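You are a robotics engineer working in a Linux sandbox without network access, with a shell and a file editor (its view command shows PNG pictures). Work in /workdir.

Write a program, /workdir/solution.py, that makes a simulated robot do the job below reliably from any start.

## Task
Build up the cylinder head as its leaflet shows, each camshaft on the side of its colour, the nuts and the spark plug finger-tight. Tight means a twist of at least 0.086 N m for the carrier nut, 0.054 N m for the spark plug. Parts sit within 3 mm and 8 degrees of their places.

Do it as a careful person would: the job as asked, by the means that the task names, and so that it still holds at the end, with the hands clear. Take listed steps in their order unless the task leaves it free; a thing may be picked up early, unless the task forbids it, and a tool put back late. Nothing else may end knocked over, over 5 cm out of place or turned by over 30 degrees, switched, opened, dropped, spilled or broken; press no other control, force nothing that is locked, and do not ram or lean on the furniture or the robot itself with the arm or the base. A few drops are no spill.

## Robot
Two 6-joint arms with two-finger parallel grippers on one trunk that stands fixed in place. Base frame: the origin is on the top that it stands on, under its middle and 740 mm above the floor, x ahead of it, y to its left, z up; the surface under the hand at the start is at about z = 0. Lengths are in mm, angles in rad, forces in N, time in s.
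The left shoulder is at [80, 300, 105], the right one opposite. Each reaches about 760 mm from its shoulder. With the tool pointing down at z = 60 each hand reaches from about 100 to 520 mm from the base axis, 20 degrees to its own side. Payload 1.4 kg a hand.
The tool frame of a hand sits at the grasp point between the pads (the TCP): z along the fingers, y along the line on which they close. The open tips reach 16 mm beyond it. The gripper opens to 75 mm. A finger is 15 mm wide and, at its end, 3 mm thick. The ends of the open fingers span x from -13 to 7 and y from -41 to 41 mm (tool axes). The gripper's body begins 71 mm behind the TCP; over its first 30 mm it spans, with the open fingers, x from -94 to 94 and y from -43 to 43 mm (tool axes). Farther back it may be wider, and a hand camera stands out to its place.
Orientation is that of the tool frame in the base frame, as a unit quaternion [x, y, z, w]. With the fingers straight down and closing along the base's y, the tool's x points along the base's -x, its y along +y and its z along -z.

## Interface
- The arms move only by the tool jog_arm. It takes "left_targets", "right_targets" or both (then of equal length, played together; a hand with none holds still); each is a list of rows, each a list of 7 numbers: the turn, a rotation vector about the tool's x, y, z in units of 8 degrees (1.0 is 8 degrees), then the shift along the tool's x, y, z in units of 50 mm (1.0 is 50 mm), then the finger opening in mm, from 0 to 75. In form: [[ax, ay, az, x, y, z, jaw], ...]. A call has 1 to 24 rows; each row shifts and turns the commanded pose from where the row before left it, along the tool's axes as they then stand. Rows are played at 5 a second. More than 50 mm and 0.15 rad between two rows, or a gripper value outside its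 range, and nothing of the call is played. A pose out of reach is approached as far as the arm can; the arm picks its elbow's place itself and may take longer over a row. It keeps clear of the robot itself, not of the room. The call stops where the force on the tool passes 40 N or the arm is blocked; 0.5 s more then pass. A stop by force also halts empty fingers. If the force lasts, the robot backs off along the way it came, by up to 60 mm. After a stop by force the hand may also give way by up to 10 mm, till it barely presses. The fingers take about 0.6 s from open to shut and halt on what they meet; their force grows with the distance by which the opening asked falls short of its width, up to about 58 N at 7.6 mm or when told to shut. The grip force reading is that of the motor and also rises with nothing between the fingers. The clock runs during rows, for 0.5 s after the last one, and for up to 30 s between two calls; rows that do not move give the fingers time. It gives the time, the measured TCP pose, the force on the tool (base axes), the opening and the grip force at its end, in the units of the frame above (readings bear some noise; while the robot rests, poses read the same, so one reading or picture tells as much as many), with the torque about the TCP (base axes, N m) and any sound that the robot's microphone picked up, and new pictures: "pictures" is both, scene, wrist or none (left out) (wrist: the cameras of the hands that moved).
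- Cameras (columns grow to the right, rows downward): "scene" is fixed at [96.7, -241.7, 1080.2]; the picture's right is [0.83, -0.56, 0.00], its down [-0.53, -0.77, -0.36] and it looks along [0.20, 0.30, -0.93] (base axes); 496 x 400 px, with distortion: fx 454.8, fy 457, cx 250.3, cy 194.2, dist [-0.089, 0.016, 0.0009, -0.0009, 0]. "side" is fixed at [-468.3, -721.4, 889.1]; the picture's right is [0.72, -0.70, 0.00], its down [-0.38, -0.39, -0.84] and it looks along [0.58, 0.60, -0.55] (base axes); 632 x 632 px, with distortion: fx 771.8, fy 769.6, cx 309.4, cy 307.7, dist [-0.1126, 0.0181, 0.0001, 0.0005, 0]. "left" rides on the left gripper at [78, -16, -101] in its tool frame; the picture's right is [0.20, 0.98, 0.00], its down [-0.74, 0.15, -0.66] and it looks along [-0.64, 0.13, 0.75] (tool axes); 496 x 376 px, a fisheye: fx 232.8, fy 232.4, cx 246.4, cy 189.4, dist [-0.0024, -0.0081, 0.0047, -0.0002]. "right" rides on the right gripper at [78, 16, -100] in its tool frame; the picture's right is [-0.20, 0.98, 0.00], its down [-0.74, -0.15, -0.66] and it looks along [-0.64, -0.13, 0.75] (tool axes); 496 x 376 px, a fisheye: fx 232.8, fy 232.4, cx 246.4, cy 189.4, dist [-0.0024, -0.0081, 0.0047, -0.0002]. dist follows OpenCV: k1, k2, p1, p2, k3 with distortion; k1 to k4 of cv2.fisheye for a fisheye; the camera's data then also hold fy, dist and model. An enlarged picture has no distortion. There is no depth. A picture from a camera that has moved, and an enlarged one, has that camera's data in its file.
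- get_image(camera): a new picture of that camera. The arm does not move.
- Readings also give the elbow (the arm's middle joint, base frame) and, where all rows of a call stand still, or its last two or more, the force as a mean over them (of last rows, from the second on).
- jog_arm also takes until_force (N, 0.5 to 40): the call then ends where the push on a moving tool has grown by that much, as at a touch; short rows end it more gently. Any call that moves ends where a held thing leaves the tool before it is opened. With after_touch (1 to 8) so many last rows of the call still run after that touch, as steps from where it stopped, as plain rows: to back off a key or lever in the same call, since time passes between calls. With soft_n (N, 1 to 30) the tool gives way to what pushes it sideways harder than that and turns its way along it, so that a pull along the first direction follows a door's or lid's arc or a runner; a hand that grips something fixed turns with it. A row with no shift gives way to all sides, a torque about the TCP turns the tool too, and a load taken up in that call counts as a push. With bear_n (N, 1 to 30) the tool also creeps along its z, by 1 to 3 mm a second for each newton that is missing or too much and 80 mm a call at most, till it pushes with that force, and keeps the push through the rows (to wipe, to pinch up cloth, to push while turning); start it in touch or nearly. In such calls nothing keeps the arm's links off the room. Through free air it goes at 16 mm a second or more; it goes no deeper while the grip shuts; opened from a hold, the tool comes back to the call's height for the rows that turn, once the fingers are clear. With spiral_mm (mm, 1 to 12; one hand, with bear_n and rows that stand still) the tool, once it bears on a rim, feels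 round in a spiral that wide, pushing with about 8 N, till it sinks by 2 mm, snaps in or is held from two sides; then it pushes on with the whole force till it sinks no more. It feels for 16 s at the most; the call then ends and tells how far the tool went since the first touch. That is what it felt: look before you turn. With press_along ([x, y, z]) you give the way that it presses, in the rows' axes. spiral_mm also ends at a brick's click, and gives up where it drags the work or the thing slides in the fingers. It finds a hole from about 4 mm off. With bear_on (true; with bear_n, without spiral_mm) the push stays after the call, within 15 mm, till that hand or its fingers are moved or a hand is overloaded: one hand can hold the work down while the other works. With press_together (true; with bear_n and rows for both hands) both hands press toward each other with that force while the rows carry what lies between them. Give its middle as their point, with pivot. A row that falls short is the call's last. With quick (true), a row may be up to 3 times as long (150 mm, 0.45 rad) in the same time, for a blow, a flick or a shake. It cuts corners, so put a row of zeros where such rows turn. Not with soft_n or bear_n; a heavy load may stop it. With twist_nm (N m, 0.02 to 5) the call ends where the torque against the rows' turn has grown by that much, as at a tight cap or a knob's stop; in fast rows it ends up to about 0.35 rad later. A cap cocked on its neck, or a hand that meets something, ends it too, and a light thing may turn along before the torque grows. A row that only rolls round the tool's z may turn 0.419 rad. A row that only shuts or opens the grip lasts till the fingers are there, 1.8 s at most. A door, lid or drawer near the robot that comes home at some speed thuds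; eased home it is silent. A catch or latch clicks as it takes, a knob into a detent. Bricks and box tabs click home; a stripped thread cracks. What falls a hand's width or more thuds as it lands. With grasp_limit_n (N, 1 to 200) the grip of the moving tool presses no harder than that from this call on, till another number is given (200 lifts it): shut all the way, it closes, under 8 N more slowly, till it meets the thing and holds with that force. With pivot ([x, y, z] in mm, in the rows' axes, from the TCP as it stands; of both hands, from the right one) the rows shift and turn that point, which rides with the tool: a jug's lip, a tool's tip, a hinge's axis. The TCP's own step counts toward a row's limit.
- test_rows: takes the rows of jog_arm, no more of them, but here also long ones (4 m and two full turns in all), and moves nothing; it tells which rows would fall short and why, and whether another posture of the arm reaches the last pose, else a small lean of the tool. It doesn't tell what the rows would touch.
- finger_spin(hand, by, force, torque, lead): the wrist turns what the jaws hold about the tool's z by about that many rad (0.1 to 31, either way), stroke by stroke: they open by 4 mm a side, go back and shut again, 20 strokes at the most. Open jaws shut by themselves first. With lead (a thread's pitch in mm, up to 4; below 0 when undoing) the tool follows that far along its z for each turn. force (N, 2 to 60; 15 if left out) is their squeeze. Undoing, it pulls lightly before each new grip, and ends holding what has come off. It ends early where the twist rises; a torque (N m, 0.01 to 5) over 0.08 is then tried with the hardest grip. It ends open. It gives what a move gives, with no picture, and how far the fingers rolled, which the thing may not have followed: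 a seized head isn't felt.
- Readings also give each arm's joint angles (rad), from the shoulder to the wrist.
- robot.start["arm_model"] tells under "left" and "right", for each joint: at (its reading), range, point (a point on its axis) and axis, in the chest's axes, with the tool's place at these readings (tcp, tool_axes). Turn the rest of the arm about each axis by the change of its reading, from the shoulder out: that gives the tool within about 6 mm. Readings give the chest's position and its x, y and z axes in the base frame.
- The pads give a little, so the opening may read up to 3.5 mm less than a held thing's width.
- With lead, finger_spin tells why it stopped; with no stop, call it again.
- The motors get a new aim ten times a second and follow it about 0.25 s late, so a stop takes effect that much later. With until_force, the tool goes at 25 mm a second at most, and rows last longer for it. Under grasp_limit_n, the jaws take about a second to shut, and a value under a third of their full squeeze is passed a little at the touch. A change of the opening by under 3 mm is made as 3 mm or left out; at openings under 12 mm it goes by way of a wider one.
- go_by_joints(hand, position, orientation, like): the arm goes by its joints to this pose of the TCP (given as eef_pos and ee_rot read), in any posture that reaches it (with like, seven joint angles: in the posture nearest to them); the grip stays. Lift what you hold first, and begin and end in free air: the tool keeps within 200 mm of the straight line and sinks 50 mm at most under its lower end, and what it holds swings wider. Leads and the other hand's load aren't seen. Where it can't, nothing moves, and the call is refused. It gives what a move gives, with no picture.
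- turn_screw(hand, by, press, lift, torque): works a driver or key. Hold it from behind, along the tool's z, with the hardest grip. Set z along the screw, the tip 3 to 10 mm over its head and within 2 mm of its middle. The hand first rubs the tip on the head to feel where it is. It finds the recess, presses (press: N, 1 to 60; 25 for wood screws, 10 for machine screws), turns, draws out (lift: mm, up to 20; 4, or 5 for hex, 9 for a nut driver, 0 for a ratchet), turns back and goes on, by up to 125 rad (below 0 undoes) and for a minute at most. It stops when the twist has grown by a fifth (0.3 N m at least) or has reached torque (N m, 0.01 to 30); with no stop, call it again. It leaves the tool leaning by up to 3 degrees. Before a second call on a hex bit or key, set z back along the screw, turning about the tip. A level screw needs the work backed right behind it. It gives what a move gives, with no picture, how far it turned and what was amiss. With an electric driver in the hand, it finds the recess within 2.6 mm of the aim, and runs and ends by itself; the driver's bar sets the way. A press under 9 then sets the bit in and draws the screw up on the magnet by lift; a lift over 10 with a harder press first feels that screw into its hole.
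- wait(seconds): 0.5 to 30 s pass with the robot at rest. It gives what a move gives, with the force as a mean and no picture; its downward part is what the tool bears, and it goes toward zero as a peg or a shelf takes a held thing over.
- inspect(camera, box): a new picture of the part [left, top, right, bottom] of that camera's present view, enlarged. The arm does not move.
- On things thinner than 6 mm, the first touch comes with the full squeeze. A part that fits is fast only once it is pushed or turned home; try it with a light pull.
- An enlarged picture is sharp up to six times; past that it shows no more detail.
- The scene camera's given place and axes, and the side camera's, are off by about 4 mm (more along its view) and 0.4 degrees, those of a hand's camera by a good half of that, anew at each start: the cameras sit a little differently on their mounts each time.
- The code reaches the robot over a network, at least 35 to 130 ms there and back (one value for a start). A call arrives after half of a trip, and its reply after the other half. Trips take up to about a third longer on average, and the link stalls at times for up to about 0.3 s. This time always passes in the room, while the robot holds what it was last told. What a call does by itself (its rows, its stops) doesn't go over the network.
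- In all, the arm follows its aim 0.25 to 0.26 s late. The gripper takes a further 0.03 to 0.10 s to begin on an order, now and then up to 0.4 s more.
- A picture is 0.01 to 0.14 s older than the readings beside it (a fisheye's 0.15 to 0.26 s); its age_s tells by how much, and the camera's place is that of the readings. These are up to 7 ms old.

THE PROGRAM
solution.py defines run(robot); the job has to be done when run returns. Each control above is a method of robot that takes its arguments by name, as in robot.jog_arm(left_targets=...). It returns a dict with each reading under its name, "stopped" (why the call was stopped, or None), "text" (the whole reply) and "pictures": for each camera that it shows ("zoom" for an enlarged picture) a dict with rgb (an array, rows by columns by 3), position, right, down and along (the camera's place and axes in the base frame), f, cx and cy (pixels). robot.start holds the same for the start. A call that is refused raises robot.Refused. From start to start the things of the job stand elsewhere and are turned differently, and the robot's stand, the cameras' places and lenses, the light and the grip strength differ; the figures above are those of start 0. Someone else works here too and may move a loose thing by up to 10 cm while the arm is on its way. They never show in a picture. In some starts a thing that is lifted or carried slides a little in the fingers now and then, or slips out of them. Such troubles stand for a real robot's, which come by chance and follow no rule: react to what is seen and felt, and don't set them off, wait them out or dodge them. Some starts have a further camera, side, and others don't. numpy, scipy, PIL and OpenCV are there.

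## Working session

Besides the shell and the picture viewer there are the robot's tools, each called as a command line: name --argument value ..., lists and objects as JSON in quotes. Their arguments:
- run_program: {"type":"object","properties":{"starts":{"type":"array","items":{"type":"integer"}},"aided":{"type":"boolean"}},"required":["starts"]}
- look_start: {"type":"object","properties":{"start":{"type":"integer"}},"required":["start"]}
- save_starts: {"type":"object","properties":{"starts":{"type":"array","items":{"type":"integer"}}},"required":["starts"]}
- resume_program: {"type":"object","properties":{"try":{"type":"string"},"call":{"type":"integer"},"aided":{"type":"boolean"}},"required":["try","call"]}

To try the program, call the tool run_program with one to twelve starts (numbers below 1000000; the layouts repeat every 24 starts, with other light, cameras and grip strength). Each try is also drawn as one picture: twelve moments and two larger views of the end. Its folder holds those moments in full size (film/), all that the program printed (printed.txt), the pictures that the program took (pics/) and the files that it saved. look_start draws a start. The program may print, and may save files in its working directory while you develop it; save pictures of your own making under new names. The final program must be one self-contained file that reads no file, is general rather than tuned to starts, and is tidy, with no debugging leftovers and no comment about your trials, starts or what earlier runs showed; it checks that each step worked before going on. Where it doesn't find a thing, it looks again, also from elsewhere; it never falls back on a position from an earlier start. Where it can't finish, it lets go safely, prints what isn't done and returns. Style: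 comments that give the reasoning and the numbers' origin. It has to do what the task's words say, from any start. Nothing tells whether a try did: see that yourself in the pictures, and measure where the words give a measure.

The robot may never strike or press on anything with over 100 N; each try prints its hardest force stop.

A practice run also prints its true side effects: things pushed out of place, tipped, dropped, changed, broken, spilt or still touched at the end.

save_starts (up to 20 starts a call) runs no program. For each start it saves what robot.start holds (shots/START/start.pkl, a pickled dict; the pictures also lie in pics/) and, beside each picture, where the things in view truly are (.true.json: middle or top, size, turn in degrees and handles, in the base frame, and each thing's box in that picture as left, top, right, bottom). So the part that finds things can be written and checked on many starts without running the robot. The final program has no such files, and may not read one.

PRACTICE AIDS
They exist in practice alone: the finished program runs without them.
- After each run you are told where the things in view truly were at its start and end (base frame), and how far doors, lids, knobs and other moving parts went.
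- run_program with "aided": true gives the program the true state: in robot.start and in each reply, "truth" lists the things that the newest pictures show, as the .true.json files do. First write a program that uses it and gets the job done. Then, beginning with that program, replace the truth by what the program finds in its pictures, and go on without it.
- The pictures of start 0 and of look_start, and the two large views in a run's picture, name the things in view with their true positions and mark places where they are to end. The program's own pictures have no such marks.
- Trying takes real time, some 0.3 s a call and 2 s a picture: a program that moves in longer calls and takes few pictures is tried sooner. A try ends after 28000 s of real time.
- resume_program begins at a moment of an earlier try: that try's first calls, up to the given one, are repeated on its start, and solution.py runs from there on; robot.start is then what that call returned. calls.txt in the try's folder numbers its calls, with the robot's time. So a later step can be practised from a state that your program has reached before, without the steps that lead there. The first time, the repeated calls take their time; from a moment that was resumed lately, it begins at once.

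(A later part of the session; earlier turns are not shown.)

```bash
cd /workdir; cat src/40_arm.py src/45_space.py
```

```text
# ---------------------------------------------------------------------------
# The arms. Joints, in this order: base, shoulder, elbow, wrist pitch, wrist
# side, roll. Link lengths and ranges are those of robot.start["arm_model"].
# ---------------------------------------------------------------------------
JOINT_LOW = np.array([-2.58, -1.535, 0.40, -1.535, -1.535, -2.059])
JOINT_HIGH = np.array([2.58, 2.059, 3.054, 1.535, 1.535, 2.059])
SHOULDER_OUT, UPPER_ARM, WRIST_LINK = 20.0, 264.0, 74.0
FOREARM, FOREARM_BEND = math.hypot(60, 245), math.atan2(60, 245)
TCP_FROM_WRIST = np.array([44.0, 0.0, 166.3])
# A joint rests short of its command by its friction: half widths of that dead band (rad).
DEAD_BAND = np.array([12, 24, 21, 22, 22, 16]) * 1e-3
HOLD = 0.5                                        # share of it kept at rest, to keep the gears in mesh
JOINT_MARGIN = 0.05                               # leaves room for the command to lead the joint
STEP_NOISE = 2.0e-3                               # how exactly a joint can be stepped (rad)
# A link trails its motor by this share of the motor's lag, the base by its gears' play at most.
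GIVE = np.array([0.7, 0.04, 0.04, 0.04, 0.15, 0.12])
MOST_GIVE = np.array([4, 10, 10, 10, 20, 20]) * 1e-3
SHOULDER_FLEX = 7.5e-3                            # further sag with the upper arm level (rad)


class Trouble(Exception):
    """A step did not work as planned."""


class Impasse(Exception):
    """The job cannot go on."""


def link_frames(q, base):
    """The frame after each joint, and last the tool's."""
    frames = [shift(*base) @ rot_z(q[0])]
    for step in (shift(SHOULDER_OUT) @ rot_y(q[1]), shift(z=UPPER_ARM) @ rot_y(q[2]),
                 shift(-60, 0, 245) @ rot_y(q[3]), shift(z=WRIST_LINK) @ rot_x(q[4]), rot_z(q[5]),
                 shift(*TCP_FROM_WRIST)):
        frames.append(frames[-1] @ step)
    return frames


def forward(q, base):
    return link_frames(q, base)[-1]


def inverse(T, base):
    """The joints for a tool pose, elbow up, or None where the arm is too short."""
    x, y, z = T[:3, 3] - T[:3, :3] @ TCP_FROM_WRIST - base
    turn = math.atan2(y, x)
    local = rot_z(-turn)[:3, :3] @ T[:3, :3]
    pitch = math.atan2(local[0, 2], local[2, 2]) % (2 * math.pi)
    out = math.hypot(x, y) - SHOULDER_OUT - WRIST_LINK * math.sin(pitch)
    up = z - WRIST_LINK * math.cos(pitch)
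    c = (out * out + up * up - UPPER_ARM ** 2 - FOREARM ** 2) / (2 * UPPER_ARM * FOREARM)
    if abs(c) > 1:
        return None
    bend = math.acos(c)
    shoulder = math.atan2(out, up) - math.atan2(FOREARM * math.sin(bend), UPPER_ARM + FOREARM * c)
    elbow = bend + FOREARM_BEND
    return np.array([turn, shoulder, elbow, pitch - shoulder - elbow,
                     -math.asin(np.clip(local[1, 2], -1, 1)), math.atan2(local[1, 0], local[1, 1])])


def jacobian(q, base, point):
    """Shift of a point of the tool, and the tool's turn, for each joint (base axes)."""
    frames = link_frames(q, base)
    axes = [F[:3, k] for F, k in zip(frames, (2, 1, 1, 1, 0, 2))]
    return np.array([np.r_[np.cross(a, point - F[:3, 3]), a] for F, a in zip(frames, axes)]).T


def as_row(step, jaw):
    return [*(step[3:] / (8 * DEG)).tolist(), *(step[:3] / 50).tolist(), float(jaw)]


def tool_down(point, yaw=0.0, lean=0.0):
    """A tool pose: the fingers point down and lean toward the direction yaw, away from the camera."""
    return shift(*point) @ rot_z(yaw) @ rot_y(np.pi - lean)


class Arm:
    """One arm: what it was told, what it reads, and where its hand truly is."""

    def __init__(self, robot, name):
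        self.robot, self.name = robot, name
        start = robot.start
        self.base = np.r_[start["arm_model"][name]["point"][0][:2], start["chest position"][2]].round()
        self.offsets = np.zeros(6)                # true joint angles less the read ones
        self.foot = self.base                     # where the arm truly stands
        self.bias = np.eye(4)                     # what a picture says is left over, here and now
        self.calibrated = False
        self.centre, self.width = np.zeros(6), DEAD_BAND.copy()     # command less reading, at rest
        self.way = np.zeros(6)                    # the way each joint was last driven
        self.command = None                       # as joints; aim is the same as a pose
        self.read(start)
        self.command, self.aim, self.sure = self.q, forward(self.q, self.base), False
        self.jaw = min(self.gap, 75.0)
        self.mount = inv(forward(self.q, self.base)) @ camera_pose(start["pictures"][name])
        self.part, self.hold = None, None         # what it holds, and that part's pose in the tool frame
        self.unloaded = None                      # the dead bands as they were before it took that up

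    def read(self, reply):
        angles = reply[self.name + "_joint angles"]
        side = -1 if self.name == "left" else 1
        q = np.array([side * angles[0], angles[1], angles[3], angles[4],
                      side * (angles[5] - np.pi / 2), side * angles[6]])
        # The angles are good to 0.6 mrad and the tool's place to 0.2 mm; both are made use of.
        T = forward(q, self.base)
        slopes = jacobian(q, self.base, T[:3, 3])[:3] * 0.6e-3
        q += 0.6e-3 * slopes.T @ np.linalg.solve(slopes @ slopes.T + 0.2 ** 2 * np.eye(3),
                                                 reply[self.name + "_eef_pos"] - T[:3, 3])
        if self.command is not None:
            q -= np.clip(GIVE * (self.command - q), -MOST_GIVE, MOST_GIVE)
        self.q, self.gap, self.reply = q, reply[self.name + "_finger_gap"], reply

    # -- where the hand truly is -------------------------------------------------------------
    @staticmethod
    def sagged(q):
        return q + np.array([0, SHOULDER_FLEX * math.sin(q[1]), 0, 0, 0, 0])

    def pose_at(self, q):
        return self.bias @ forward(self.sagged(q) + self.offsets, self.foot)

    @property
    def pose(self):
        return self.pose_at(self.q)

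    def joints_for(self, T, margin=JOINT_MARGIN):
        """The readings at which the tool truly has this pose, or None if it is out of reach."""
        q = inverse(inv(self.bias) @ T, self.foot)
        if q is None:
            return None
        q = 2 * q - self.sagged(q) - self.offsets
        return q if (q > JOINT_LOW + margin).all() and (q < JOINT_HIGH - margin).all() else None

    def reach(self, point):
        return math.hypot(point[0] - self.base[0], point[1] - self.base[1])

    def around(self, azimuth, reach, z):
        return np.array([self.base[0] + reach * math.cos(azimuth), self.base[1] + reach * math.sin(azimuth), z])

    def azimuth(self, point):
        return math.atan2(point[1] - self.base[1], point[0] - self.base[0])

    # -- commands ----------------------------------------------------------------------------
    def anchor(self):
        """Make the command exactly known again. The hand must be in free air."""
        q = np.clip(self.q + self.centre, JOINT_LOW + 0.02, JOINT_HIGH - 0.02)
        T = forward(q, self.base)
        try:
            reply = self.robot.go_by_joints(hand=self.name, position=T[:3, 3].round(1).tolist(),
                                            orientation=Rotation.from_matrix(T[:3, :3]).as_quat().tolist(),
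                                            like=list(self.reply[self.name + "_joint angles"]))
        except self.robot.Refused:
            return
        self.command, self.aim, self.sure = q, T, not reply["stopped"]
        self.read(reply)

    def rows(self, commands, jaws):
        """The rows for some joint commands, a long one split, and the commanded pose they end at."""
        rows, here, before = [], self.aim, self.command
        for q, jaw in zip(commands, jaws):
            whole = to_step(inv(here) @ forward(q, self.base))
            n = int(max(norm(whole[:3]) / 45, norm(whole[3:]) / 0.14)) + 1
            for k in range(1, n + 1):
                step = to_step(inv(here) @ forward(before + (q - before) * k / n, self.base))
                # The robot rounds each row to 0.1 mm; so must this account, or it would drift.
                step = np.r_[step[:3].round(1), step[3:].round(4)]
                rows.append(as_row(step, jaw))
                here = here @ from_step(step)
            before = q
        return rows, here

    def allowed(self, path):
        """Whether the robot, which keeps clear of itself, would let the arm pass through these joints."""
        marks = path[::-(len(path) // 24 + 1)][::-1]
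        poses = [self.aim] + [forward(q + self.centre, self.base) for q in marks]
        rows = [as_row(to_step(inv(A) @ B), self.jaw) for A, B in zip(poses, poses[1:])]
        return "every row" in self.robot.test_rows(**{self.name + "_targets": rows})["text"]

    def play(self, commands, jaws=None):
        """Play joint commands, a row each."""
        commands = [np.clip(q, JOINT_LOW + 0.004, JOINT_HIGH - 0.004) for q in commands]
        jaws = jaws or [self.jaw] * len(commands)
        rows, self.aim = self.rows(commands, jaws)
        self.command, self.jaw = commands[-1], jaws[-1]
        for k in range(0, len(rows), 24):
            try:
                reply = self.robot.jog_arm(**{self.name + "_targets": rows[k:k + 24]})
            except self.robot.Refused as refusal:
                reply = {**self.reply, "stopped": str(refusal)}
            self.read(reply)
            if reply["stopped"] or "out of reach" in reply["text"]:
                self.lose_count(reply)
                if reply["stopped"] or k + 24 < len(rows):
                    raise Trouble(f"the {self.name} arm was stopped: {reply['stopped'] or 'out of reach'}")

    def lose_count(self, reply):
        """After a stop or a row that fell short, the command is only known to be near the reading."""
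        self.command, self.sure = None, False
        self.read(reply)
        self.command = self.q + (0 if reply["stopped"] else self.centre + HOLD * self.way * self.width)
        self.aim = forward(self.command, self.base)

    def leading(self, path):
        """Commands that lead each joint along a path by its dead band, and the last ways driven."""
        commands, driven, before = [], np.zeros(6), self.q
        for q in path:
            moves = np.abs(q - before) > 7e-4
            driven = np.where(moves, np.sign(q - before), driven)
            before = np.where(moves, q, before)
            commands.append(q + self.centre + np.where(driven, driven, HOLD * self.way) * self.width)
        return commands, driven

    def follow(self, path, learn=0.4, jaw=None):
        """Move through joint angles, a row each, the jaws first.

        In free air the share learn of what each joint falls short by is put down to its dead band.
        """
        before, waiting = self.q, []
        if jaw is not None:
            self.jaw, waiting = jaw, [self.command] * 2
        commands, driven = self.leading(path)
        self.way = np.where(driven, driven, self.way)
        # Three more rows let the arm arrive; then the lead is eased, or the joints would creep on.
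        self.play(waiting + commands + commands[-1:] * 2 + [path[-1] + self.centre + HOLD * self.way * self.width])
        if learn and self.sure:
            moved = np.abs(self.q - before) > 1.5e-3
            # A joint that stuck needs a little more than it was given.
            short = np.where(moved, np.clip(path[-1] - self.q, -0.03, 0.03),
                             driven * np.clip(0.5 * np.abs(path[-1] - self.q), 2.5e-3, 7e-3)) * (driven != 0)
            self.centre += np.where(moved, learn, 0.7) * short
            self.width = np.clip(self.width + 0.4 * (1 - learn) * driven * short, 0.6 * DEAD_BAND, 1.6 * DEAD_BAND)

    def line(self, goal, step=12.0):
        """Joint readings along a straight line to a true pose, easing out; None if out of reach."""
        start = self.pose
        whole = to_step(inv(start) @ goal)
        n = int(max(norm(whole[:3]) / step, norm(whole[3:]) / (step / 150))) + 1
        shares = [k / n for k in range(1, n)] + ([1 - 0.3 / n] if n > 1 else []) + [1]
        path = [self.joints_for(start @ from_step(whole * share), 0.02) for share in shares]
        return None if any(q is None for q in path) else path

    def move(self, goal, step=12.0, learn=0.4):
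        path = self.line(goal, step)
        if path is None:
            raise Trouble(f"the {self.name} arm cannot reach along a line")
        self.follow(path, learn)

    def heave(self, by):
        """Raise or lower the hand by the shoulder alone.

        The top of the head is level with the shoulder, so there this goes straight up and down,
        however far the joint is off; a move of all joints strays by 2 mm or so.
        """
        angle = by / (self.reach(self.pose[:3, 3]) - SHOULDER_OUT)
        self.follow([self.q - (0, a, 0, 0, 0, 0) for a in np.linspace(0, angle, int(abs(by) / 5) + 2)[1:]], 0)

    def error(self, goal, point):
        """What a point of the tool (tool frame) and the tool's turn lack of a pose, in base axes."""
        now = self.pose
        return np.r_[apply(goal, point) - apply(now, point), to_step(goal @ inv(now))[3:]]

    def correction(self, goal, point, limits):
        """The joint step that best makes up an error.

        Each joint that is moved lands a little off, so only those are moved that are worth it:
        in the end just the wrist, whose levers are short.
        """
        lack = self.error(goal, point) / limits
        slopes = jacobian(self.q + self.offsets, self.foot, apply(inv(self.bias) @ self.pose, point)) / limits[:, None]
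        best = np.inf, None
        for count in range(1, 7):
            for joints in map(list, itertools.combinations(range(6), count)):
                step = np.zeros(6)
                step[joints] = np.linalg.lstsq(slopes[:, joints], lack, rcond=None)[0]
                cost = norm(lack - slopes @ step) ** 2 + ((STEP_NOISE * slopes[:, joints]) ** 2).sum()
                if cost < best[0] and (np.abs(self.q + step - (JOINT_LOW + JOINT_HIGH) / 2)
                                       < (JOINT_HIGH - JOINT_LOW) / 2 - 0.02).all():
                    best = cost, step
        if best[1] is None:
            raise Trouble(f"the {self.name} arm is at a joint's limit")
        return best[1]

    def settle(self, goal, point, sideways, height, tilt=1.0 * DEG, turn=1.5 * DEG, tries=8, clear=False):
        """Bring a point of the tool to where a pose has it. Tells whether that came within the limits."""
        limits = np.array([sideways, sideways, height, tilt, tilt, turn])
        learnt = self.centre.copy(), self.width.copy()
        for _ in range(tries):
            lack = self.error(goal, point) / limits
            if max(norm(lack[:2]), abs(lack[2]), norm(lack[3:5]), abs(lack[5])) <= 1:
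                return True
            self.follow([self.q + self.correction(goal, point, limits)])
        if not clear:         # something may be in the way, and its push is not to be taken for friction
            self.centre, self.width = learnt
        return False

    def grip(self, opening):
        self.play([self.command] * 2, [opening] * 2)

    def load(self, part, hold):
        self.part, self.hold, self.unloaded = part, hold, (self.centre.copy(), self.width.copy())

    def unload(self):
        """The arm no longer bears the part, whose weight it had learnt to make up for."""
        self.part, (self.centre, self.width) = None, self.unloaded

    def release(self, opening):
        """Open the jaws, but first command the middle of every dead band, so that the arm does not spring."""
        self.play([self.q + self.centre] * 4, [self.jaw] * 2 + [opening] * 2)

    # -- the camera --------------------------------------------------------------------------
    @property
    def camera(self):
        return self.pose @ self.mount

    def look(self, point, radius):
        """An enlarged view of a ball round a point."""
        picture = enlarge(self.robot, self.name, self.camera, point, radius)
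        if picture is None:
            raise Trouble(f"the {self.name} hand's camera does not face what it is to look at")
        return View(picture, self.camera, self.screens())

    def limbs(self):
        """The whole arm, as it stands in a fixed camera's way."""
        s = Shape(10.0)
        joints = [F[:3, 3] for F in link_frames(self.q, self.base)]
        for a, b in zip(joints[1:], joints[2:]):
            if norm(b - a) > 1:
                s.prism(shift(*a) @ turn_onto(EZ, unit(b - a)), 42, -30, norm(b - a) + 30)
        return s, np.eye(4)

    def screens(self):
        """The hand, and what it holds."""
        held = [(self.part.shape, self.pose @ self.hold)] if self.part else []
        return [(hand_shape(round(self.gap)), self.pose)] + held


# ---------------------------------------------------------------------------
# Keeping clear of things, and ways through the free space.
# ---------------------------------------------------------------------------
class Thing:
    """A shape at a pose."""

    def __init__(self, shape, T):
        self.shape, self.pose = shape, T


class Space:
    """What a hand has to keep clear of: things as clouds of points, big plain ones as solids."""
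    ENOUGH = 20.0                                 # clearances are not worked out beyond this

    def __init__(self, things, blocks):
        self.cloud = np.vstack([apply(t.pose, t.shape.skin) for t in things])
        self.blocks = blocks

    def near(self, point, radius=330.0):
        part = Space.__new__(Space)
        part.cloud, part.blocks = self.cloud[norm(self.cloud - point) < radius], self.blocks
        return part

    def clearance(self, solids, T):
        """The least distance from solids, given in the frame T, to anything but the table."""
        corners = np.vstack([solid.corners for solid in solids])
        world = apply(T, corners)
        least = min([self.ENOUGH] + [block.distance(world).min() for block in self.blocks])
        points = self.cloud[self.cloud[:, 2] > world[:, 2].min() - least]
        points = apply(inv(T), points)
        points = points[((points > corners.min(axis=0) - least) & (points < corners.max(axis=0) + least)).all(axis=1)]
        for solid in solids:
            close = points[((points > solid.low - least) & (points < solid.high + least)).all(axis=1)]
            if len(close):
                least = min(least, solid.distance(close).min())
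        return least


def hand_solids(arm, gap):
    return hand_shape(round(gap)).solids + [camera_solid(arm.name)]


def lowest(solids, T):
    return min(apply(T, solid.corners)[:, 2].min() for solid in solids)


def moving_solids(arm):
    """The hand and what it holds, in the tool frame."""
    solids = hand_solids(arm, max(arm.gap, arm.jaw))
    if arm.part:
        solids = solids + [Solid(apply(arm.hold, arm.part.shape.corners))]
    return solids


def leant(arm, T, most=70 * DEG, margin=JOINT_MARGIN):
    """Joints for a pose, the tool leaning outward about its tips as far as the reach demands; None past most."""
    tips = apply(T, TIPS)
    frame = shift(*tips) @ rot_z(arm.azimuth(tips))
    for lean in np.arange(0, most + 1e-6, 2.5 * DEG):
        q = arm.joints_for(frame @ rot_y(-lean) @ inv(frame) @ T, margin)
        if q is not None:
            return q
    return None


def raised(arm, T, rise, back=0.0, spare=0.0, empty=True):
    """A pose raised and drawn back, or None. After the first 10 mm the tool may lean by 0.6 degrees a millimetre.

    Empty fingers rise in the plane of their pads, so as not to rub what lies between them.
    """
    up = unit(EZ - empty * T[2, 1] * T[:3, 1])
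    q = leant(arm, shift(*up * rise) @ T @ shift(z=-back), 0.6 * DEG * max(rise + back - 10, 0) + spare,
              JOINT_MARGIN + 0.02 * (rise > 14))
    return None if q is None else arm.pose_at(q)


def lifted(arm, T, rise, reaches=(0, np.inf)):
    """Joints for a pose raised by so much, and on the way drawn in or out to between two reaches."""
    azimuth, reach = arm.azimuth(T[:3, 3]), arm.reach(T[:3, 3])
    reach += np.clip(np.clip(reach, *reaches) - reach, -1.5 * rise, 1.5 * rise)
    # Close to its foot the arm cannot fold up far enough, so the hand has to move out a little.
    for out in [reach, *np.arange(reach + 10, min(reach + rise, 230), 10)]:
        if (q := leant(arm, pose(T[:3, :3], arm.around(azimuth, out, T[2, 3] + rise)))) is not None:
            return q
    return None


def joint_lines(arm, marks, step):
    """Rows through some sets of joints, the first left out, so that the tool goes at most step mm in each."""
    rows = []
    for a, b in zip(marks, marks[1:]):
        poses = [forward(q, arm.base) for q in np.linspace(a, b, 5)]
        steps = np.array([to_step(inv(A) @ B) for A, B in zip(poses, poses[1:])])
        n = np.ceil(4 * max(norm(steps[:, :3]).max() / step, norm(steps[:, 3:]).max() / (step / 280)) - 1e-3)
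        rows += list(np.linspace(a, b, int(n) + 1)[1:])
    return rows


def route(arm, goal, space):
    """Rows of joints to goal: up, across and down, no higher than it takes to pass over everything."""
    solids = moving_solids(arm)

    def room(q):
        T = arm.pose_at(q)
        return min(space.clearance(solids, T), lowest(solids, T))

    def climb(q, height, reaches):
        T = arm.pose_at(q)
        rise = max(height - lowest(solids, T), 0)
        return [q] + [lifted(arm, T, z, reaches) for z in np.linspace(0, rise, math.ceil(rise / 45) + 1)[1:]]

    first, last = room(arm.q) - 1, room(goal) - 1
    # The arm trails a quick move by up to a centimetre; near its ends it goes slowly. Where
    # there is not that much room, it goes more slowly still. Close to the arm's foot the hand
    # had best move out as it rises, or it may meet the shoulder; far out it cannot rise much.
    for pace, arch, reaches, height in itertools.product((1, 0.5, 0.2), (0, 0.3, 0.6),
                                                         ((230, np.inf), (0, np.inf), (230, 380)),
                                                         (0, 45, 75, 110, 145, 170, 200, 230)):
        up, down = climb(arm.q, height, reaches), climb(goal, height, reaches)[::-1]
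        if any(q is None for q in up + down):
            continue
        # Nor can one that is tilted far sideways; but the shoulder can swing it over in an arch.
        across = [up[-1], *(q - (0, arch, 0, 0, 0, 0) for q in (up[-1], down[0]) if arch), down[0]]
        legs = ((up, min(8 * pace, first), 24), (across, 14 * pace, 36), (down, min(8 * pace, last), 20))
        if all(room(q) >= need for marks, need, _ in legs for q in joint_lines(arm, marks, 16 * max(pace, 0.5))):
            rows = [arm.q]
            for marks, _, step in legs:
                rows += joint_lines(arm, marks, step * max(pace, 0.35))
                if len(rows) > 1 and len(marks) > 1:          # each leg eases out
                    rows.insert(-1, 0.3 * rows[-2] + 0.7 * rows[-1])
            if arm.allowed(rows[1:] or [goal]):
                return rows[1:] or [goal]
    stuck(arm, goal, space)  # DEV
    raise Trouble(f"the {arm.name} arm has no clear way")
```

```bash
cd /workdir; cat src/30_view.py src/60_survey.py
```

```text
# ---------------------------------------------------------------------------
# Pictures, and fitting shapes to their edges.
# ---------------------------------------------------------------------------
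NARROWING = (2, 1.5, 1, 0.6, 0.4, 0.3)            # a fit's reaches (mm), down to about a pixel of a close look


def camera_pose(picture):
    axes = np.array([picture["right"], picture["down"], picture["along"]], float).T
    u, _, vt = np.linalg.svd(axes)
    return pose(u @ vt, picture["position"])


class View:
    """An enlarged picture (a pinhole view) and the best known pose of its camera."""
    DIRECTIONS = 12

    def __init__(self, picture, camera, screens=()):
        self.rgb = np.asarray(picture["rgb"])
        self.f = float(picture["f"])
        self.centre = np.array([picture["cx"], picture["cy"]], float)
        self.size = np.array(self.rgb.shape[1::-1])
        self.camera = camera
        self.screens = list(screens)          # (shape, pose) of what may stand in the way
        # The root evens out the contrast of edges in shadow and in light.
        tone = cv2.GaussianBlur(np.sqrt(self.rgb.astype(np.float32) * 255), (0, 0), 0.7)
        self.gx = cv2.Scharr(tone, cv2.CV_32F, 1, 0, scale=1 / 32)
        self.gy = cv2.Scharr(tone, cv2.CV_32F, 0, 1, scale=1 / 32)
        self._maps = {}

    def masked(self, shrink, wanted, height=PLATE_TOP + 4):
        """A smaller view without screens, which has edges only where a level is wanted and not hidden."""
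        size = self.size // shrink
        cx, cy = (self.centre + 0.5) / shrink - 0.5
        rgb = cv2.resize(self.rgb[:shrink * size[1], :shrink * size[0]], size, interpolation=cv2.INTER_AREA)
        view = View({"rgb": rgb, "f": self.f / shrink, "cx": cx, "cy": cy}, self.camera)
        pixels = np.stack(np.meshgrid(*[(np.arange(64) + 0.5) * n / 64 for n in size]), axis=-1)
        points = view.on_plane(pixels.reshape(-1, 2), height)
        shown = (self.unhidden(points) & wanted(points)).reshape(64, 64).astype(np.uint8)
        view.mask = cv2.resize(cv2.dilate(shown, np.ones((3, 3))), size, interpolation=cv2.INTER_NEAREST)
        view.gx, view.gy = view.gx * view.mask[..., None], view.gy * view.mask[..., None]
        return view

    def project(self, points):
        local = apply(inv(self.camera), points)
        return self.centre + self.f * local[..., :2] / np.maximum(local[..., 2:], 1e-3)

    def inside(self, pixels, margin=2):
        return ((pixels >= margin) & (pixels <= self.size - 1 - margin)).all(axis=-1)

    def ray(self, pixels):
        xy = (np.asarray(pixels, float) - self.centre) / self.f
        return unit(np.concatenate([xy, np.ones_like(xy[..., :1])], axis=-1)) @ self.camera[:3, :3].T

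    def on_plane(self, pixels, z):
        eye, ray = self.camera[:3, 3], self.ray(pixels)
        return eye + ray * (z - eye[2]) / np.minimum(ray[..., 2:], -1e-3)

    def scale(self, point):
        """Pixels to the millimetre at a point, or at several."""
        return self.f / np.maximum(apply(inv(self.camera), point)[..., 2], 1e-3)

    def colours(self, points, measure):
        """A measure of the colour at each of some points; 0 outside the picture."""
        pixels = self.project(np.reshape(points, (1, -1, 3))).astype(np.float32)
        return measure(cv2.remap(self.rgb, pixels, None, cv2.INTER_LINEAR)[0])

    def unhidden(self, points):
        return unhidden(self.screens, self.camera[:3, 3], points)

    def outline(self, shape, T):
        """A shape's visible edge samples: own points, pixels, and normals in the picture."""
        points, tangents = shape.edges(apply(inv(T), self.camera[:3, 3]))
        world = apply(T, points)
        pixels = self.project(world)
        along = unit(self.project(world + 0.1 * tangents @ T[:3, :3].T) - pixels)
        keep = self.inside(pixels)
        keep[keep] = self.unhidden(world[keep])
        return points[keep], pixels[keep], along[keep, ::-1] * (1, -1)

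    def _slopes(self, pixels):
        flat = pixels.reshape(len(pixels), -1, 2).astype(np.float32)
        return [cv2.remap(g, flat, None, cv2.INTER_LINEAR).reshape(*pixels.shape[:-1], 3)
                for g in (self.gx, self.gy)]

    def nearest_edges(self, pixels, normals, reach):
        """For each sample the offset of the best edge along its normal, and its strength (0..1)."""
        steps = np.arange(-reach - 0.5, reach + 0.75, 0.5)
        tangents = normals[:, ::-1] * (-1, 1)
        grid = (pixels[:, None, None] + steps[:, None, None] * normals[:, None, None]
                + np.array([-1.5, 0, 1.5])[:, None] * tangents[:, None, None])
        gx, gy = (g.mean(axis=2) for g in self._slopes(grid))
        across = norm(gx * normals[:, None, :1] + gy * normals[:, None, 1:])
        along = norm(gx * tangents[:, None, :1] + gy * tangents[:, None, 1:])
        before, at, after = across[:, :-2], across[:, 1:-1], across[:, 2:]
        # An edge counts by how far its slope across outweighs twice its slope along;
        # the grain of the pictures reaches about 2.
        clear = np.maximum(at - 2 * along[:, 1:-1] - 1.5, 0)
        strength = np.where((at >= before) & (at > after), clear / (clear + 4), 0)
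        best = np.argmax(strength * np.exp(-0.5 * (steps[1:-1] / (0.7 * reach)) ** 2), axis=1)
        i = np.arange(len(best)), best
        bend = np.minimum(before[i] - 2 * at[i] + after[i], -1e-6)
        return steps[1:-1][best] + np.clip(0.25 * (before[i] - after[i]) / bend, -0.5, 0.5), strength[i]

    def support(self, shape, T, within=0.3):
        """The share of a shape's visible samples with an edge within so many mm, and their count."""
        _, pixels, normals = self.outline(shape, T)
        if len(pixels) < 8:
            return 0.0, len(pixels)
        reach = max(1.0, round(2 * within * self.scale(T[:3, 3])) / 2)
        _, strength = self.nearest_edges(pixels, normals, reach)
        return float(np.minimum(strength / 0.4, 1).mean()), len(pixels)

    def edge_maps(self, spread):
        """For each direction, how much better an edge of it is near a pixel than is usual there."""
        if spread not in self._maps:
            maps = []
            xx, xy, yy = ((a * b).sum(axis=2) for a, b in
                          ((self.gx, self.gx), (self.gx, self.gy), (self.gy, self.gy)))
            disc = cv2.getStructuringElement(cv2.MORPH_ELLIPSE, (2 * spread + 1,) * 2)
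            for k in range(self.DIRECTIONS):
                c, s = math.cos(k * np.pi / self.DIRECTIONS), math.sin(k * np.pi / self.DIRECTIONS)
                across = np.maximum(c * c * xx + 2 * c * s * xy + s * s * yy, 0)
                clear = np.maximum(np.sqrt(across) - 2 * np.sqrt(np.maximum(xx + yy - across, 0)) - 1.5, 0)
                near = cv2.GaussianBlur(cv2.dilate(clear / (clear + 4), disc), (0, 0), 0.5 + spread / 2)
                maps.append(near - 0.7 * cv2.blur(near, (12 * spread + 9,) * 2))
            self._maps[spread] = np.array(maps)
        return self._maps[spread]

    def slide(self, shape, T, reach, spread):
        """How well the outline fits at each shift of up to reach pixels: an array, rows down."""
        _, pixels, normals = self.outline(shape, T)
        score = np.zeros((2 * reach + 1,) * 2, np.float32)
        maps = self.edge_maps(spread)
        kinds = np.round(np.arctan2(normals[:, 1], normals[:, 0]) * self.DIRECTIONS / np.pi).astype(int)
        for (x, y), kind in zip(np.round(pixels).astype(int), kinds % self.DIRECTIONS):
            x0, y0 = max(x - reach, 0), max(y - reach, 0)
            part = maps[kind, y0:y + reach + 1, x0:x + reach + 1]
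            x0, y0 = x0 - x + reach, y0 - y + reach
            score[y0:y0 + part.shape[0], x0:x0 + part.shape[1]] += part
        return score / max(len(pixels), 8)


def peaks(score, count, apart):
    """The best local maxima of a score map as (value, (x, y) from the map's middle)."""
    tops = np.argwhere(score >= cv2.dilate(score, np.ones((2 * apart + 1,) * 2, np.uint8)))
    values = score[tuple(tops.T)]
    return [(float(values[i]), tops[i, ::-1] - np.array(score.shape[::-1]) // 2)
            for i in np.argsort(-values)[:count]]


def doubt(T, spread, frame=None):
    """Covariance of a pose in its own axes, from three shifts and three turns in another frame's."""
    if frame is None:
        frame = pose(None, T[:3, 3])
    rel = inv(T) @ frame
    carry = np.zeros((6, 6))
    carry[:3, :3] = carry[3:, 3:] = rel[:3, :3]
    carry[:3, 3:] = np.cross(rel[:3, 3], rel[:3, :3].T).T
    return carry @ np.diag(np.square(spread)) @ carry.T


def fit(view, shape, T, covariance, reaches):
    """Move a shape onto the edges in a view, and give its pose.

    T is where it is expected and covariance how far off that may be; reaches are the distances
    in mm over which edges are sought, round by round.
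    """
    prior, now = np.linalg.inv(covariance), T
    for reach in reaches:
        points, pixels, normals = view.outline(shape, now)
        if len(points) < 6:
            break
        in_pixels = max(1.5, round(2 * reach * view.scale(now[:3, 3])) / 2)
        misses, weights = view.nearest_edges(pixels, normals, in_pixels)
        to_camera = inv(view.camera) @ now
        local = apply(to_camera, points)
        pull = np.c_[normals, -(normals * local[:, :2]).sum(axis=1) / local[:, 2]]
        pull = (pull * view.f / local[:, 2:]) @ to_camera[:3, :3]
        slopes, width = np.c_[pull, np.cross(points, pull)], max(0.5, in_pixels / 4)
        off, step = to_step(inv(T) @ now), np.zeros(6)
        # An edge that stays far from the others' consensus belongs to something else, and fades out.
        for slack in (4, 2, 1, 1, 1):
            w = weights / (1 + ((misses - slopes @ step) / (slack * width)) ** 2) ** 2 / (2 * width) ** 2
            step = np.linalg.solve(slopes.T @ (slopes * w[:, None]) + prior, slopes.T @ (w * misses) - prior @ off)
        now = now @ from_step(step)
    return now


def search(view, shape, guesses, reach, covariance, anchor, level=True, keep=4):
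    """Find a shape within reach (mm) of one of some poses: some (support, pose), the best first.

    The outline is slid over the picture and the best few places are fitted. With level the
    shape slides at its height, else square to the line of sight. anchor is its middle.
    """
    found, eye = [], view.camera[:3, 3]
    for T in guesses:
        middle = apply(T, anchor)
        scale = view.scale(middle)
        spread = int(np.clip(round(0.6 * scale), 1, 4))
        for value, offset in peaks(view.slide(shape, T, int(reach * scale) + 1, spread), keep, 2 * spread + 1):
            pixel = view.project(middle) + offset
            moved = view.on_plane(pixel, middle[2]) if level else eye + view.ray(pixel) * norm(middle - eye)
            found.append((value, shift(*(moved - middle)) @ T, max(1.0, 2.5 / scale)))
    fits = [fit(view, shape, T, covariance(T), wide * np.array(NARROWING))
            for _, T, wide in sorted(found, key=lambda f: -f[0])[:keep]]
    return sorted(((view.support(shape, T)[0], T) for T in fits), key=lambda f: -f[0])


def raw_pixels(lens, local):
    """Where points in a camera's frame lie in its plain, distorted picture."""
    off_axis, k = norm(local[..., :2])[..., None] + 1e-9, lens["dist"]
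    if lens["model"] == "fisheye":
        a = np.arctan2(off_axis, local[..., 2:])
        radius = a * (1 + k[0] * a ** 2 + k[1] * a ** 4 + k[2] * a ** 6 + k[3] * a ** 8)
    else:
        a = np.minimum(off_axis / np.maximum(local[..., 2:], 1e-3), 1.2)
        radius = a * (1 + k[0] * a ** 2 + k[1] * a ** 4)
    return local[..., :2] / off_axis * radius * (lens["f"], lens["fy"]) + (lens["cx"], lens["cy"])


def enlarge(robot, name, camera, point, radius):
    """An enlarged picture of a ball round a point, or None if little of it is in view."""
    lens = robot.start["pictures"][name]
    local = apply(inv(camera), point)
    across = turn_onto(EZ, unit(local))[:3, :2]
    rim = raw_pixels(lens, local + polygon(radius, 16) @ across.T)
    size = lens["rgb"].shape[1::-1]
    low, high = np.clip(rim.min(axis=0), 0, size), np.clip(rim.max(axis=0) + 1, 0, size)
    if local[2] <= 0 or (high - low < np.maximum(0.4 * np.ptp(rim, axis=0), 12)).any():
        return None
    return robot.inspect(camera=name, box=[int(v) for v in (*low, *high)])["pictures"]["zoom"]


def in_sight(robot, name, camera, points, margin):
    """Which points lie in a camera's plain picture, by a margin of pixels."""
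    lens = robot.start["pictures"][name]
    local = apply(inv(camera), points)
    pixels, size = raw_pixels(lens, local), np.array(lens["rgb"].shape[1::-1])
    return (local[:, 2] > 0) & ((pixels > margin) & (pixels < size - margin)).all(axis=1)


# ---------------------------------------------------------------------------
# Finding things.
# ---------------------------------------------------------------------------
HEAD = head_shape()
# The head is bolted to its bench, so the bench's fittings are given in the head's frame: its
# top, the mat of the gearbox kit beside it, and the foot of that kit's leaflet.
BENCH_LOW, BENCH_HIGH = np.array([-400, -460]), np.array([330, 315])
MAT = (-158, -900), (128, -313)
OTHER_LEAFLET = shift(201, -640), 265


def leaflet_shape(half_width):
    """An A3 card that leans back by 30 degrees on its prop. Origin under the middle of its lower edge."""
    s = Shape(8.0)
    s.line(*[(x, y, z) for x, y, z in ((0, -210, 2), (0, 210, 2), (148.5, 210, 259), (148.5, -210, 259), (0, -210, 2))])
    s.solids.append(Solid([(x, y, z) for y in (-half_width, half_width) for x, z in ((0, 0), (156, 270), (165, 0))]))
    return s


class Bench:
    """The free part of the bench top, and what stands round it."""

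    def __init__(self, head, leaflet):
        self.head = head
        # A leaflet that was not made out is taken to fill all the room that there is for it.
        self.leaflets = [(leaflet, 216) if leaflet is not None else (head @ shift(195, 22), 280),
                         (head @ OTHER_LEAFLET[0], OTHER_LEAFLET[1])]
        mat = Shape(10.0)
        for inset, top in ((0, 13), (14, 36), (100, 55)):     # the mat's rim, and the parts laid out on it
            mat.box((*np.add(MAT[0], inset), 0), (*np.subtract(MAT[1], inset), top))
        mat.box((-60, -640, 0), (60, -480, 200))  # the gearbox shaft that stands on it
        self.fittings = [(mat, head)] + [(leaflet_shape(half), T) for T, half in self.leaflets]
        self.blocks = [Solid(apply(T, solid.corners)) for shape, T in self.fittings for solid in shape.solids]

    def free(self, points, margin=0.0):
        """Whether points are over the free bench top or the head's plate, at least margin inside."""
        xy = apply(inv(self.head), points)[..., :2]
        free = np.minimum(xy - BENCH_LOW, BENCH_HIGH - xy).min(axis=-1) > margin
        taken = [(self.head, *MAT), (self.head, (-68, -60), (68, 60))]
        for T, low, high in taken + [(T, (4, -half + 10), (165, half - 10)) for T, half in self.leaflets]:
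            xy = apply(inv(T), points)[..., :2]
            free &= np.maximum(low - xy, xy - high).max(axis=-1) > margin
        return free


class FixedCamera:
    def __init__(self, robot, name):
        self.robot, self.name = robot, name
        self.camera = camera_pose(robot.start["pictures"][name])

    def look(self, point, radius):
        picture = enlarge(self.robot, self.name, self.camera, point, radius)
        return picture and View(picture, self.camera)


def grid(xs, ys, z=0.0):
    return np.stack([*np.meshgrid(xs, ys, indexing="ij"), np.full((len(xs), len(ys)), z)], axis=-1)


def blueness(rgb):
    """From -1 for pure red to 1 for pure blue; the 30 quiets the grain in the dark."""
    rgb = np.asarray(rgb, float)
    return (rgb[..., 2] - rgb[..., 0]) / (rgb[..., 2] + rgb[..., 0] + 30)


def redness(rgb):
    """Red against green, for the wood has nearly as little blue in it as red paint has."""
    rgb = np.asarray(rgb, float)
    return (rgb[..., 0] - rgb[..., 1]) / (rgb[..., 0] + rgb[..., 1] + 30)


def yellowness(rgb):
    rgb = np.asarray(rgb, float)
    return (rgb[..., 1] - rgb[..., 2]) / (rgb[..., 1] + rgb[..., 2] + 30)


# Where a part is coloured, and for each colour its measure and the least that this has to be.
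PAINT = {CAMSHAFT: ([(x, y, z) for y, radius in ((-3, 5), (3, 5), (73, 19)) for x, z in polygon(radius, 12)],
                    (("blue", blueness, 0.12), ("red", redness, 0.22))),
         DOWEL: ([(x, y, z) for z in (6, 12, 18) for x, y in polygon(2.5, 6)], (("brass", yellowness, 0.2),))}


def colour_of(view, kind, T):
    """The colour that a part has in a view, if it is one that its kind comes in."""
    marks, colours = PAINT[kind]
    marks = apply(T, marks)
    marks = marks[view.inside(view.project(marks))]
    for colour, measure, least in colours:
        if len(marks): log("  paint", kind.name, T[:3, 3].round(), colour, np.percentile(view.colours(marks, measure), 60))  # DEV
        if len(marks) and (view.colours(marks, measure) > least).mean() > 0.4:
            return colour
    return None


def blue_places(eye):
    """Where within the arms' reach a camera sees something like the head's blue base plate."""
    picture = eye.robot.get_image(camera=eye.name)["pictures"][eye.name]
    points = grid(np.arange(100, 701, 5), np.arange(-750, 751, 5), PLATE_TOP)
    pixels = raw_pixels(picture, apply(inv(eye.camera), points)).astype(np.float32)
    blue = np.clip(blueness(cv2.remap(picture["rgb"], pixels, None, cv2.INTER_LINEAR)) - 0.15, 0, 0.15)
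    # Only the plate's border shows: between squares of about 195 and 115 mm.
    score = cv2.boxFilter(blue, -1, (39, 39), normalize=False) - cv2.boxFilter(blue, -1, (23, 23), normalize=False)
    middle = np.array(score.shape) // 2
    return [points[tuple(middle + offset[::-1])]
            for value, offset in peaks(cv2.GaussianBlur(score, (0, 0), 3).astype(np.float32), 3, 20) if value > 1]


def label_balance(view, head):
    """Above 0 where the label on the head's +x side is the bluer one."""
    return sum(a * view.colours(apply(head, grid(a * np.arange(61, 70, 2), np.arange(-22, 23, 4), DECK_TOP)),
                                blueness).mean() for a in SIGNS)


def spot_head(eye):
    """The head's pose as one camera sees it, or None."""
    for place in blue_places(eye):
        view = eye.look(place + (0, 0, 50), 190)
        if view is None:
            continue
        guesses = [shift(*place[:2]) @ rot_z(a * DEG) for a in range(-88, 92, 4)]
        support, head = search(view, HEAD, guesses, 70,
                               lambda T: doubt(T, [15, 15, 0.1, 0.002, 0.002, 0.06]), HEAD_MIDDLE)[0]
        log("head", eye.name, support, head[:2, 3], heading(head) / DEG, label_balance(view, head))  # DEV
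        if support > 0.45:
            return head if label_balance(view, head) > 0 else head @ rot_z(np.pi)
    return None


def spot_leaflet(eye, head):
    """The pose of the head's leaflet, which stands somewhere behind it, or None."""
    view = eye.look(apply(head, (275, 30, 130)), 330)
    if view is None:
        return None
    guesses = [head @ shift(205, y) @ rot_z(a * DEG) for y in (0, 80) for a in range(-6, 7, 3)]
    _, T = search(view, leaflet_shape(200), guesses, 70,
                  lambda T: doubt(T, [15, 15, 0.1, 0.002, 0.002, 0.05]), (70, 0, 130))[0]
    show(view, [(leaflet_shape(200), T)], "leaflet")  # DEV
    log("leaflet", view.support(leaflet_shape(200), T, 2.0), (inv(head) @ T)[:3, 3], heading(T) / DEG)  # DEV
    return T if view.support(leaflet_shape(200), T, 2.0)[0] > 0.5 else None


def tiles(eye, points, radius):
    """Middles of as few enlarged pictures of this radius as show all of some points that are in view."""
    lens = eye.robot.start["pictures"][eye.name]
    points = points[in_sight(eye.robot, eye.name, eye.camera, points, 4)]
    local = apply(inv(eye.camera), points)
    pixels = raw_pixels(lens, local)
    # The pictures overlap, so that a thing on a border is whole in one of them.
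    spans = 0.85 * radius * lens["f"] / norm(local)
    covers = np.abs(pixels[:, None] - pixels).max(axis=2, initial=0) < spans[:, None]
    left, middles = np.ones(len(points), bool), []
    while left.any():
        # Points that few pictures can show count for more, or they would be left for pictures of their own.
        best = np.argmax(covers[:, left] @ (1.0 / covers[:, left].sum(axis=0)) ** 2)
        middles.append(points[best])
        left &= ~covers[best]
    return middles


def lying_doubt(T, kind, sideways, height, tilt, turn):
    """Covariance of a part that lies somewhere, turning about its middle."""
    return doubt(T, [sideways, sideways, height, tilt, tilt, turn], shift(*apply(T, kind.middle)))


def likely_poses(view, kind, rests):
    """Poses at which a part, lying in one of some ways, fits a masked view best, the best first."""
    found = []
    # Within about 5 degrees of a line of sight a thing looks the same, so a template is slid no farther.
    cells = np.ceil(view.size / view.f / (0.3 if kind.long else 0.18)).astype(int)
    span = view.size / cells
    for cell in itertools.product(*map(range, cells)):
        pixel = (np.array(cell) + 0.5) * span
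        (x0, y0), (x1, y1) = (pixel - span / 2).astype(int), (pixel + span / 2).astype(int)
        if view.mask[y0:y1, x0:x1].mean() < 0.03:
            continue
        scale = view.scale(view.on_plane(pixel, rests[0][0][2, 3]))
        spread = int(np.clip(round(scale * (3.0 if kind.long else 0.8)), 1, 3))
        guesses = []
        for T, period in rests:
            headings = np.linspace(0, period, 1 + int(period * kind.radius * scale / (3 * spread)), endpoint=False)
            place = shift(*view.on_plane(pixel, apply(T, kind.middle)[2])[:2])
            guesses += [place @ rot_z(a) @ T for a in headings]
        scores = np.array([view.slide(kind.outline, T, int(span.max() / 2) + 2, spread) for T in guesses])
        for value, offset in peaks(scores.max(axis=0), 4, int(6 * scale) + 1):
            x, y = offset + scores.shape[1] // 2
            T = guesses[np.argmax(scores[:, y, x])]
            middle = apply(T, kind.middle)
            if value > 0.15:
                found.append((value, shift(*(view.on_plane(pixel + offset, middle[2]) - middle)) @ T))
    return [T for _, T in sorted(found, key=lambda f: -f[0])]


def sweep(view, kind, guesses, bench, fallen):
    """The parts of a kind that a view shows at or near some poses. A fallen one may lean on something."""
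    eye, parts, tried = view.camera[:3, 3], [], []
    for T in guesses:
        middle = apply(T, kind.middle)
        nearer, on_table = (eye - middle) * PLATE_TOP / (eye - middle)[2], middle[2] < DECK_TOP
        if (on_table and not kind.long and kind is not PLUG
                and np.abs(apply(inv(bench.head), middle + nearer)[:2]).max() < PLATE_HALF):
            T, middle = shift(*nearer) @ T, middle + nearer         # it stands on the head's plate
        if len(tried) > 2 * kind.count + 3:
            break
        # What is made of the edges of a larger thing lies behind or inside that thing.
        if (any(norm(middle - other) < 6 for other in tried)
                or on_table and not (bench.free(middle) and (kind.long or view.unhidden(middle[None])[0]))):
            continue
        tried.append(middle)
        loose = (6.0, 0.08) if kind is CAMSHAFT or fallen else (0.1, 0.002)
        T = fit(view, kind.outline, T, lying_doubt(T, kind, 4, *loose, 0.15),
                (5, 4, 3, 2, 1.5, 1) if kind.long else (1.5, 1, 0.7))
        support, count = view.support(kind.outline, T, 0.6)
        share = count / len(kind.outline.edges(apply(inv(T), eye))[0])
        if support > kind.least and share > 0.55:
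            parts.append(Part(kind, T, support * share, colour_of(view, kind, T) if kind in PAINT else None, fallen))
    return [part for part in parts if part.colour or kind not in PAINT]
```

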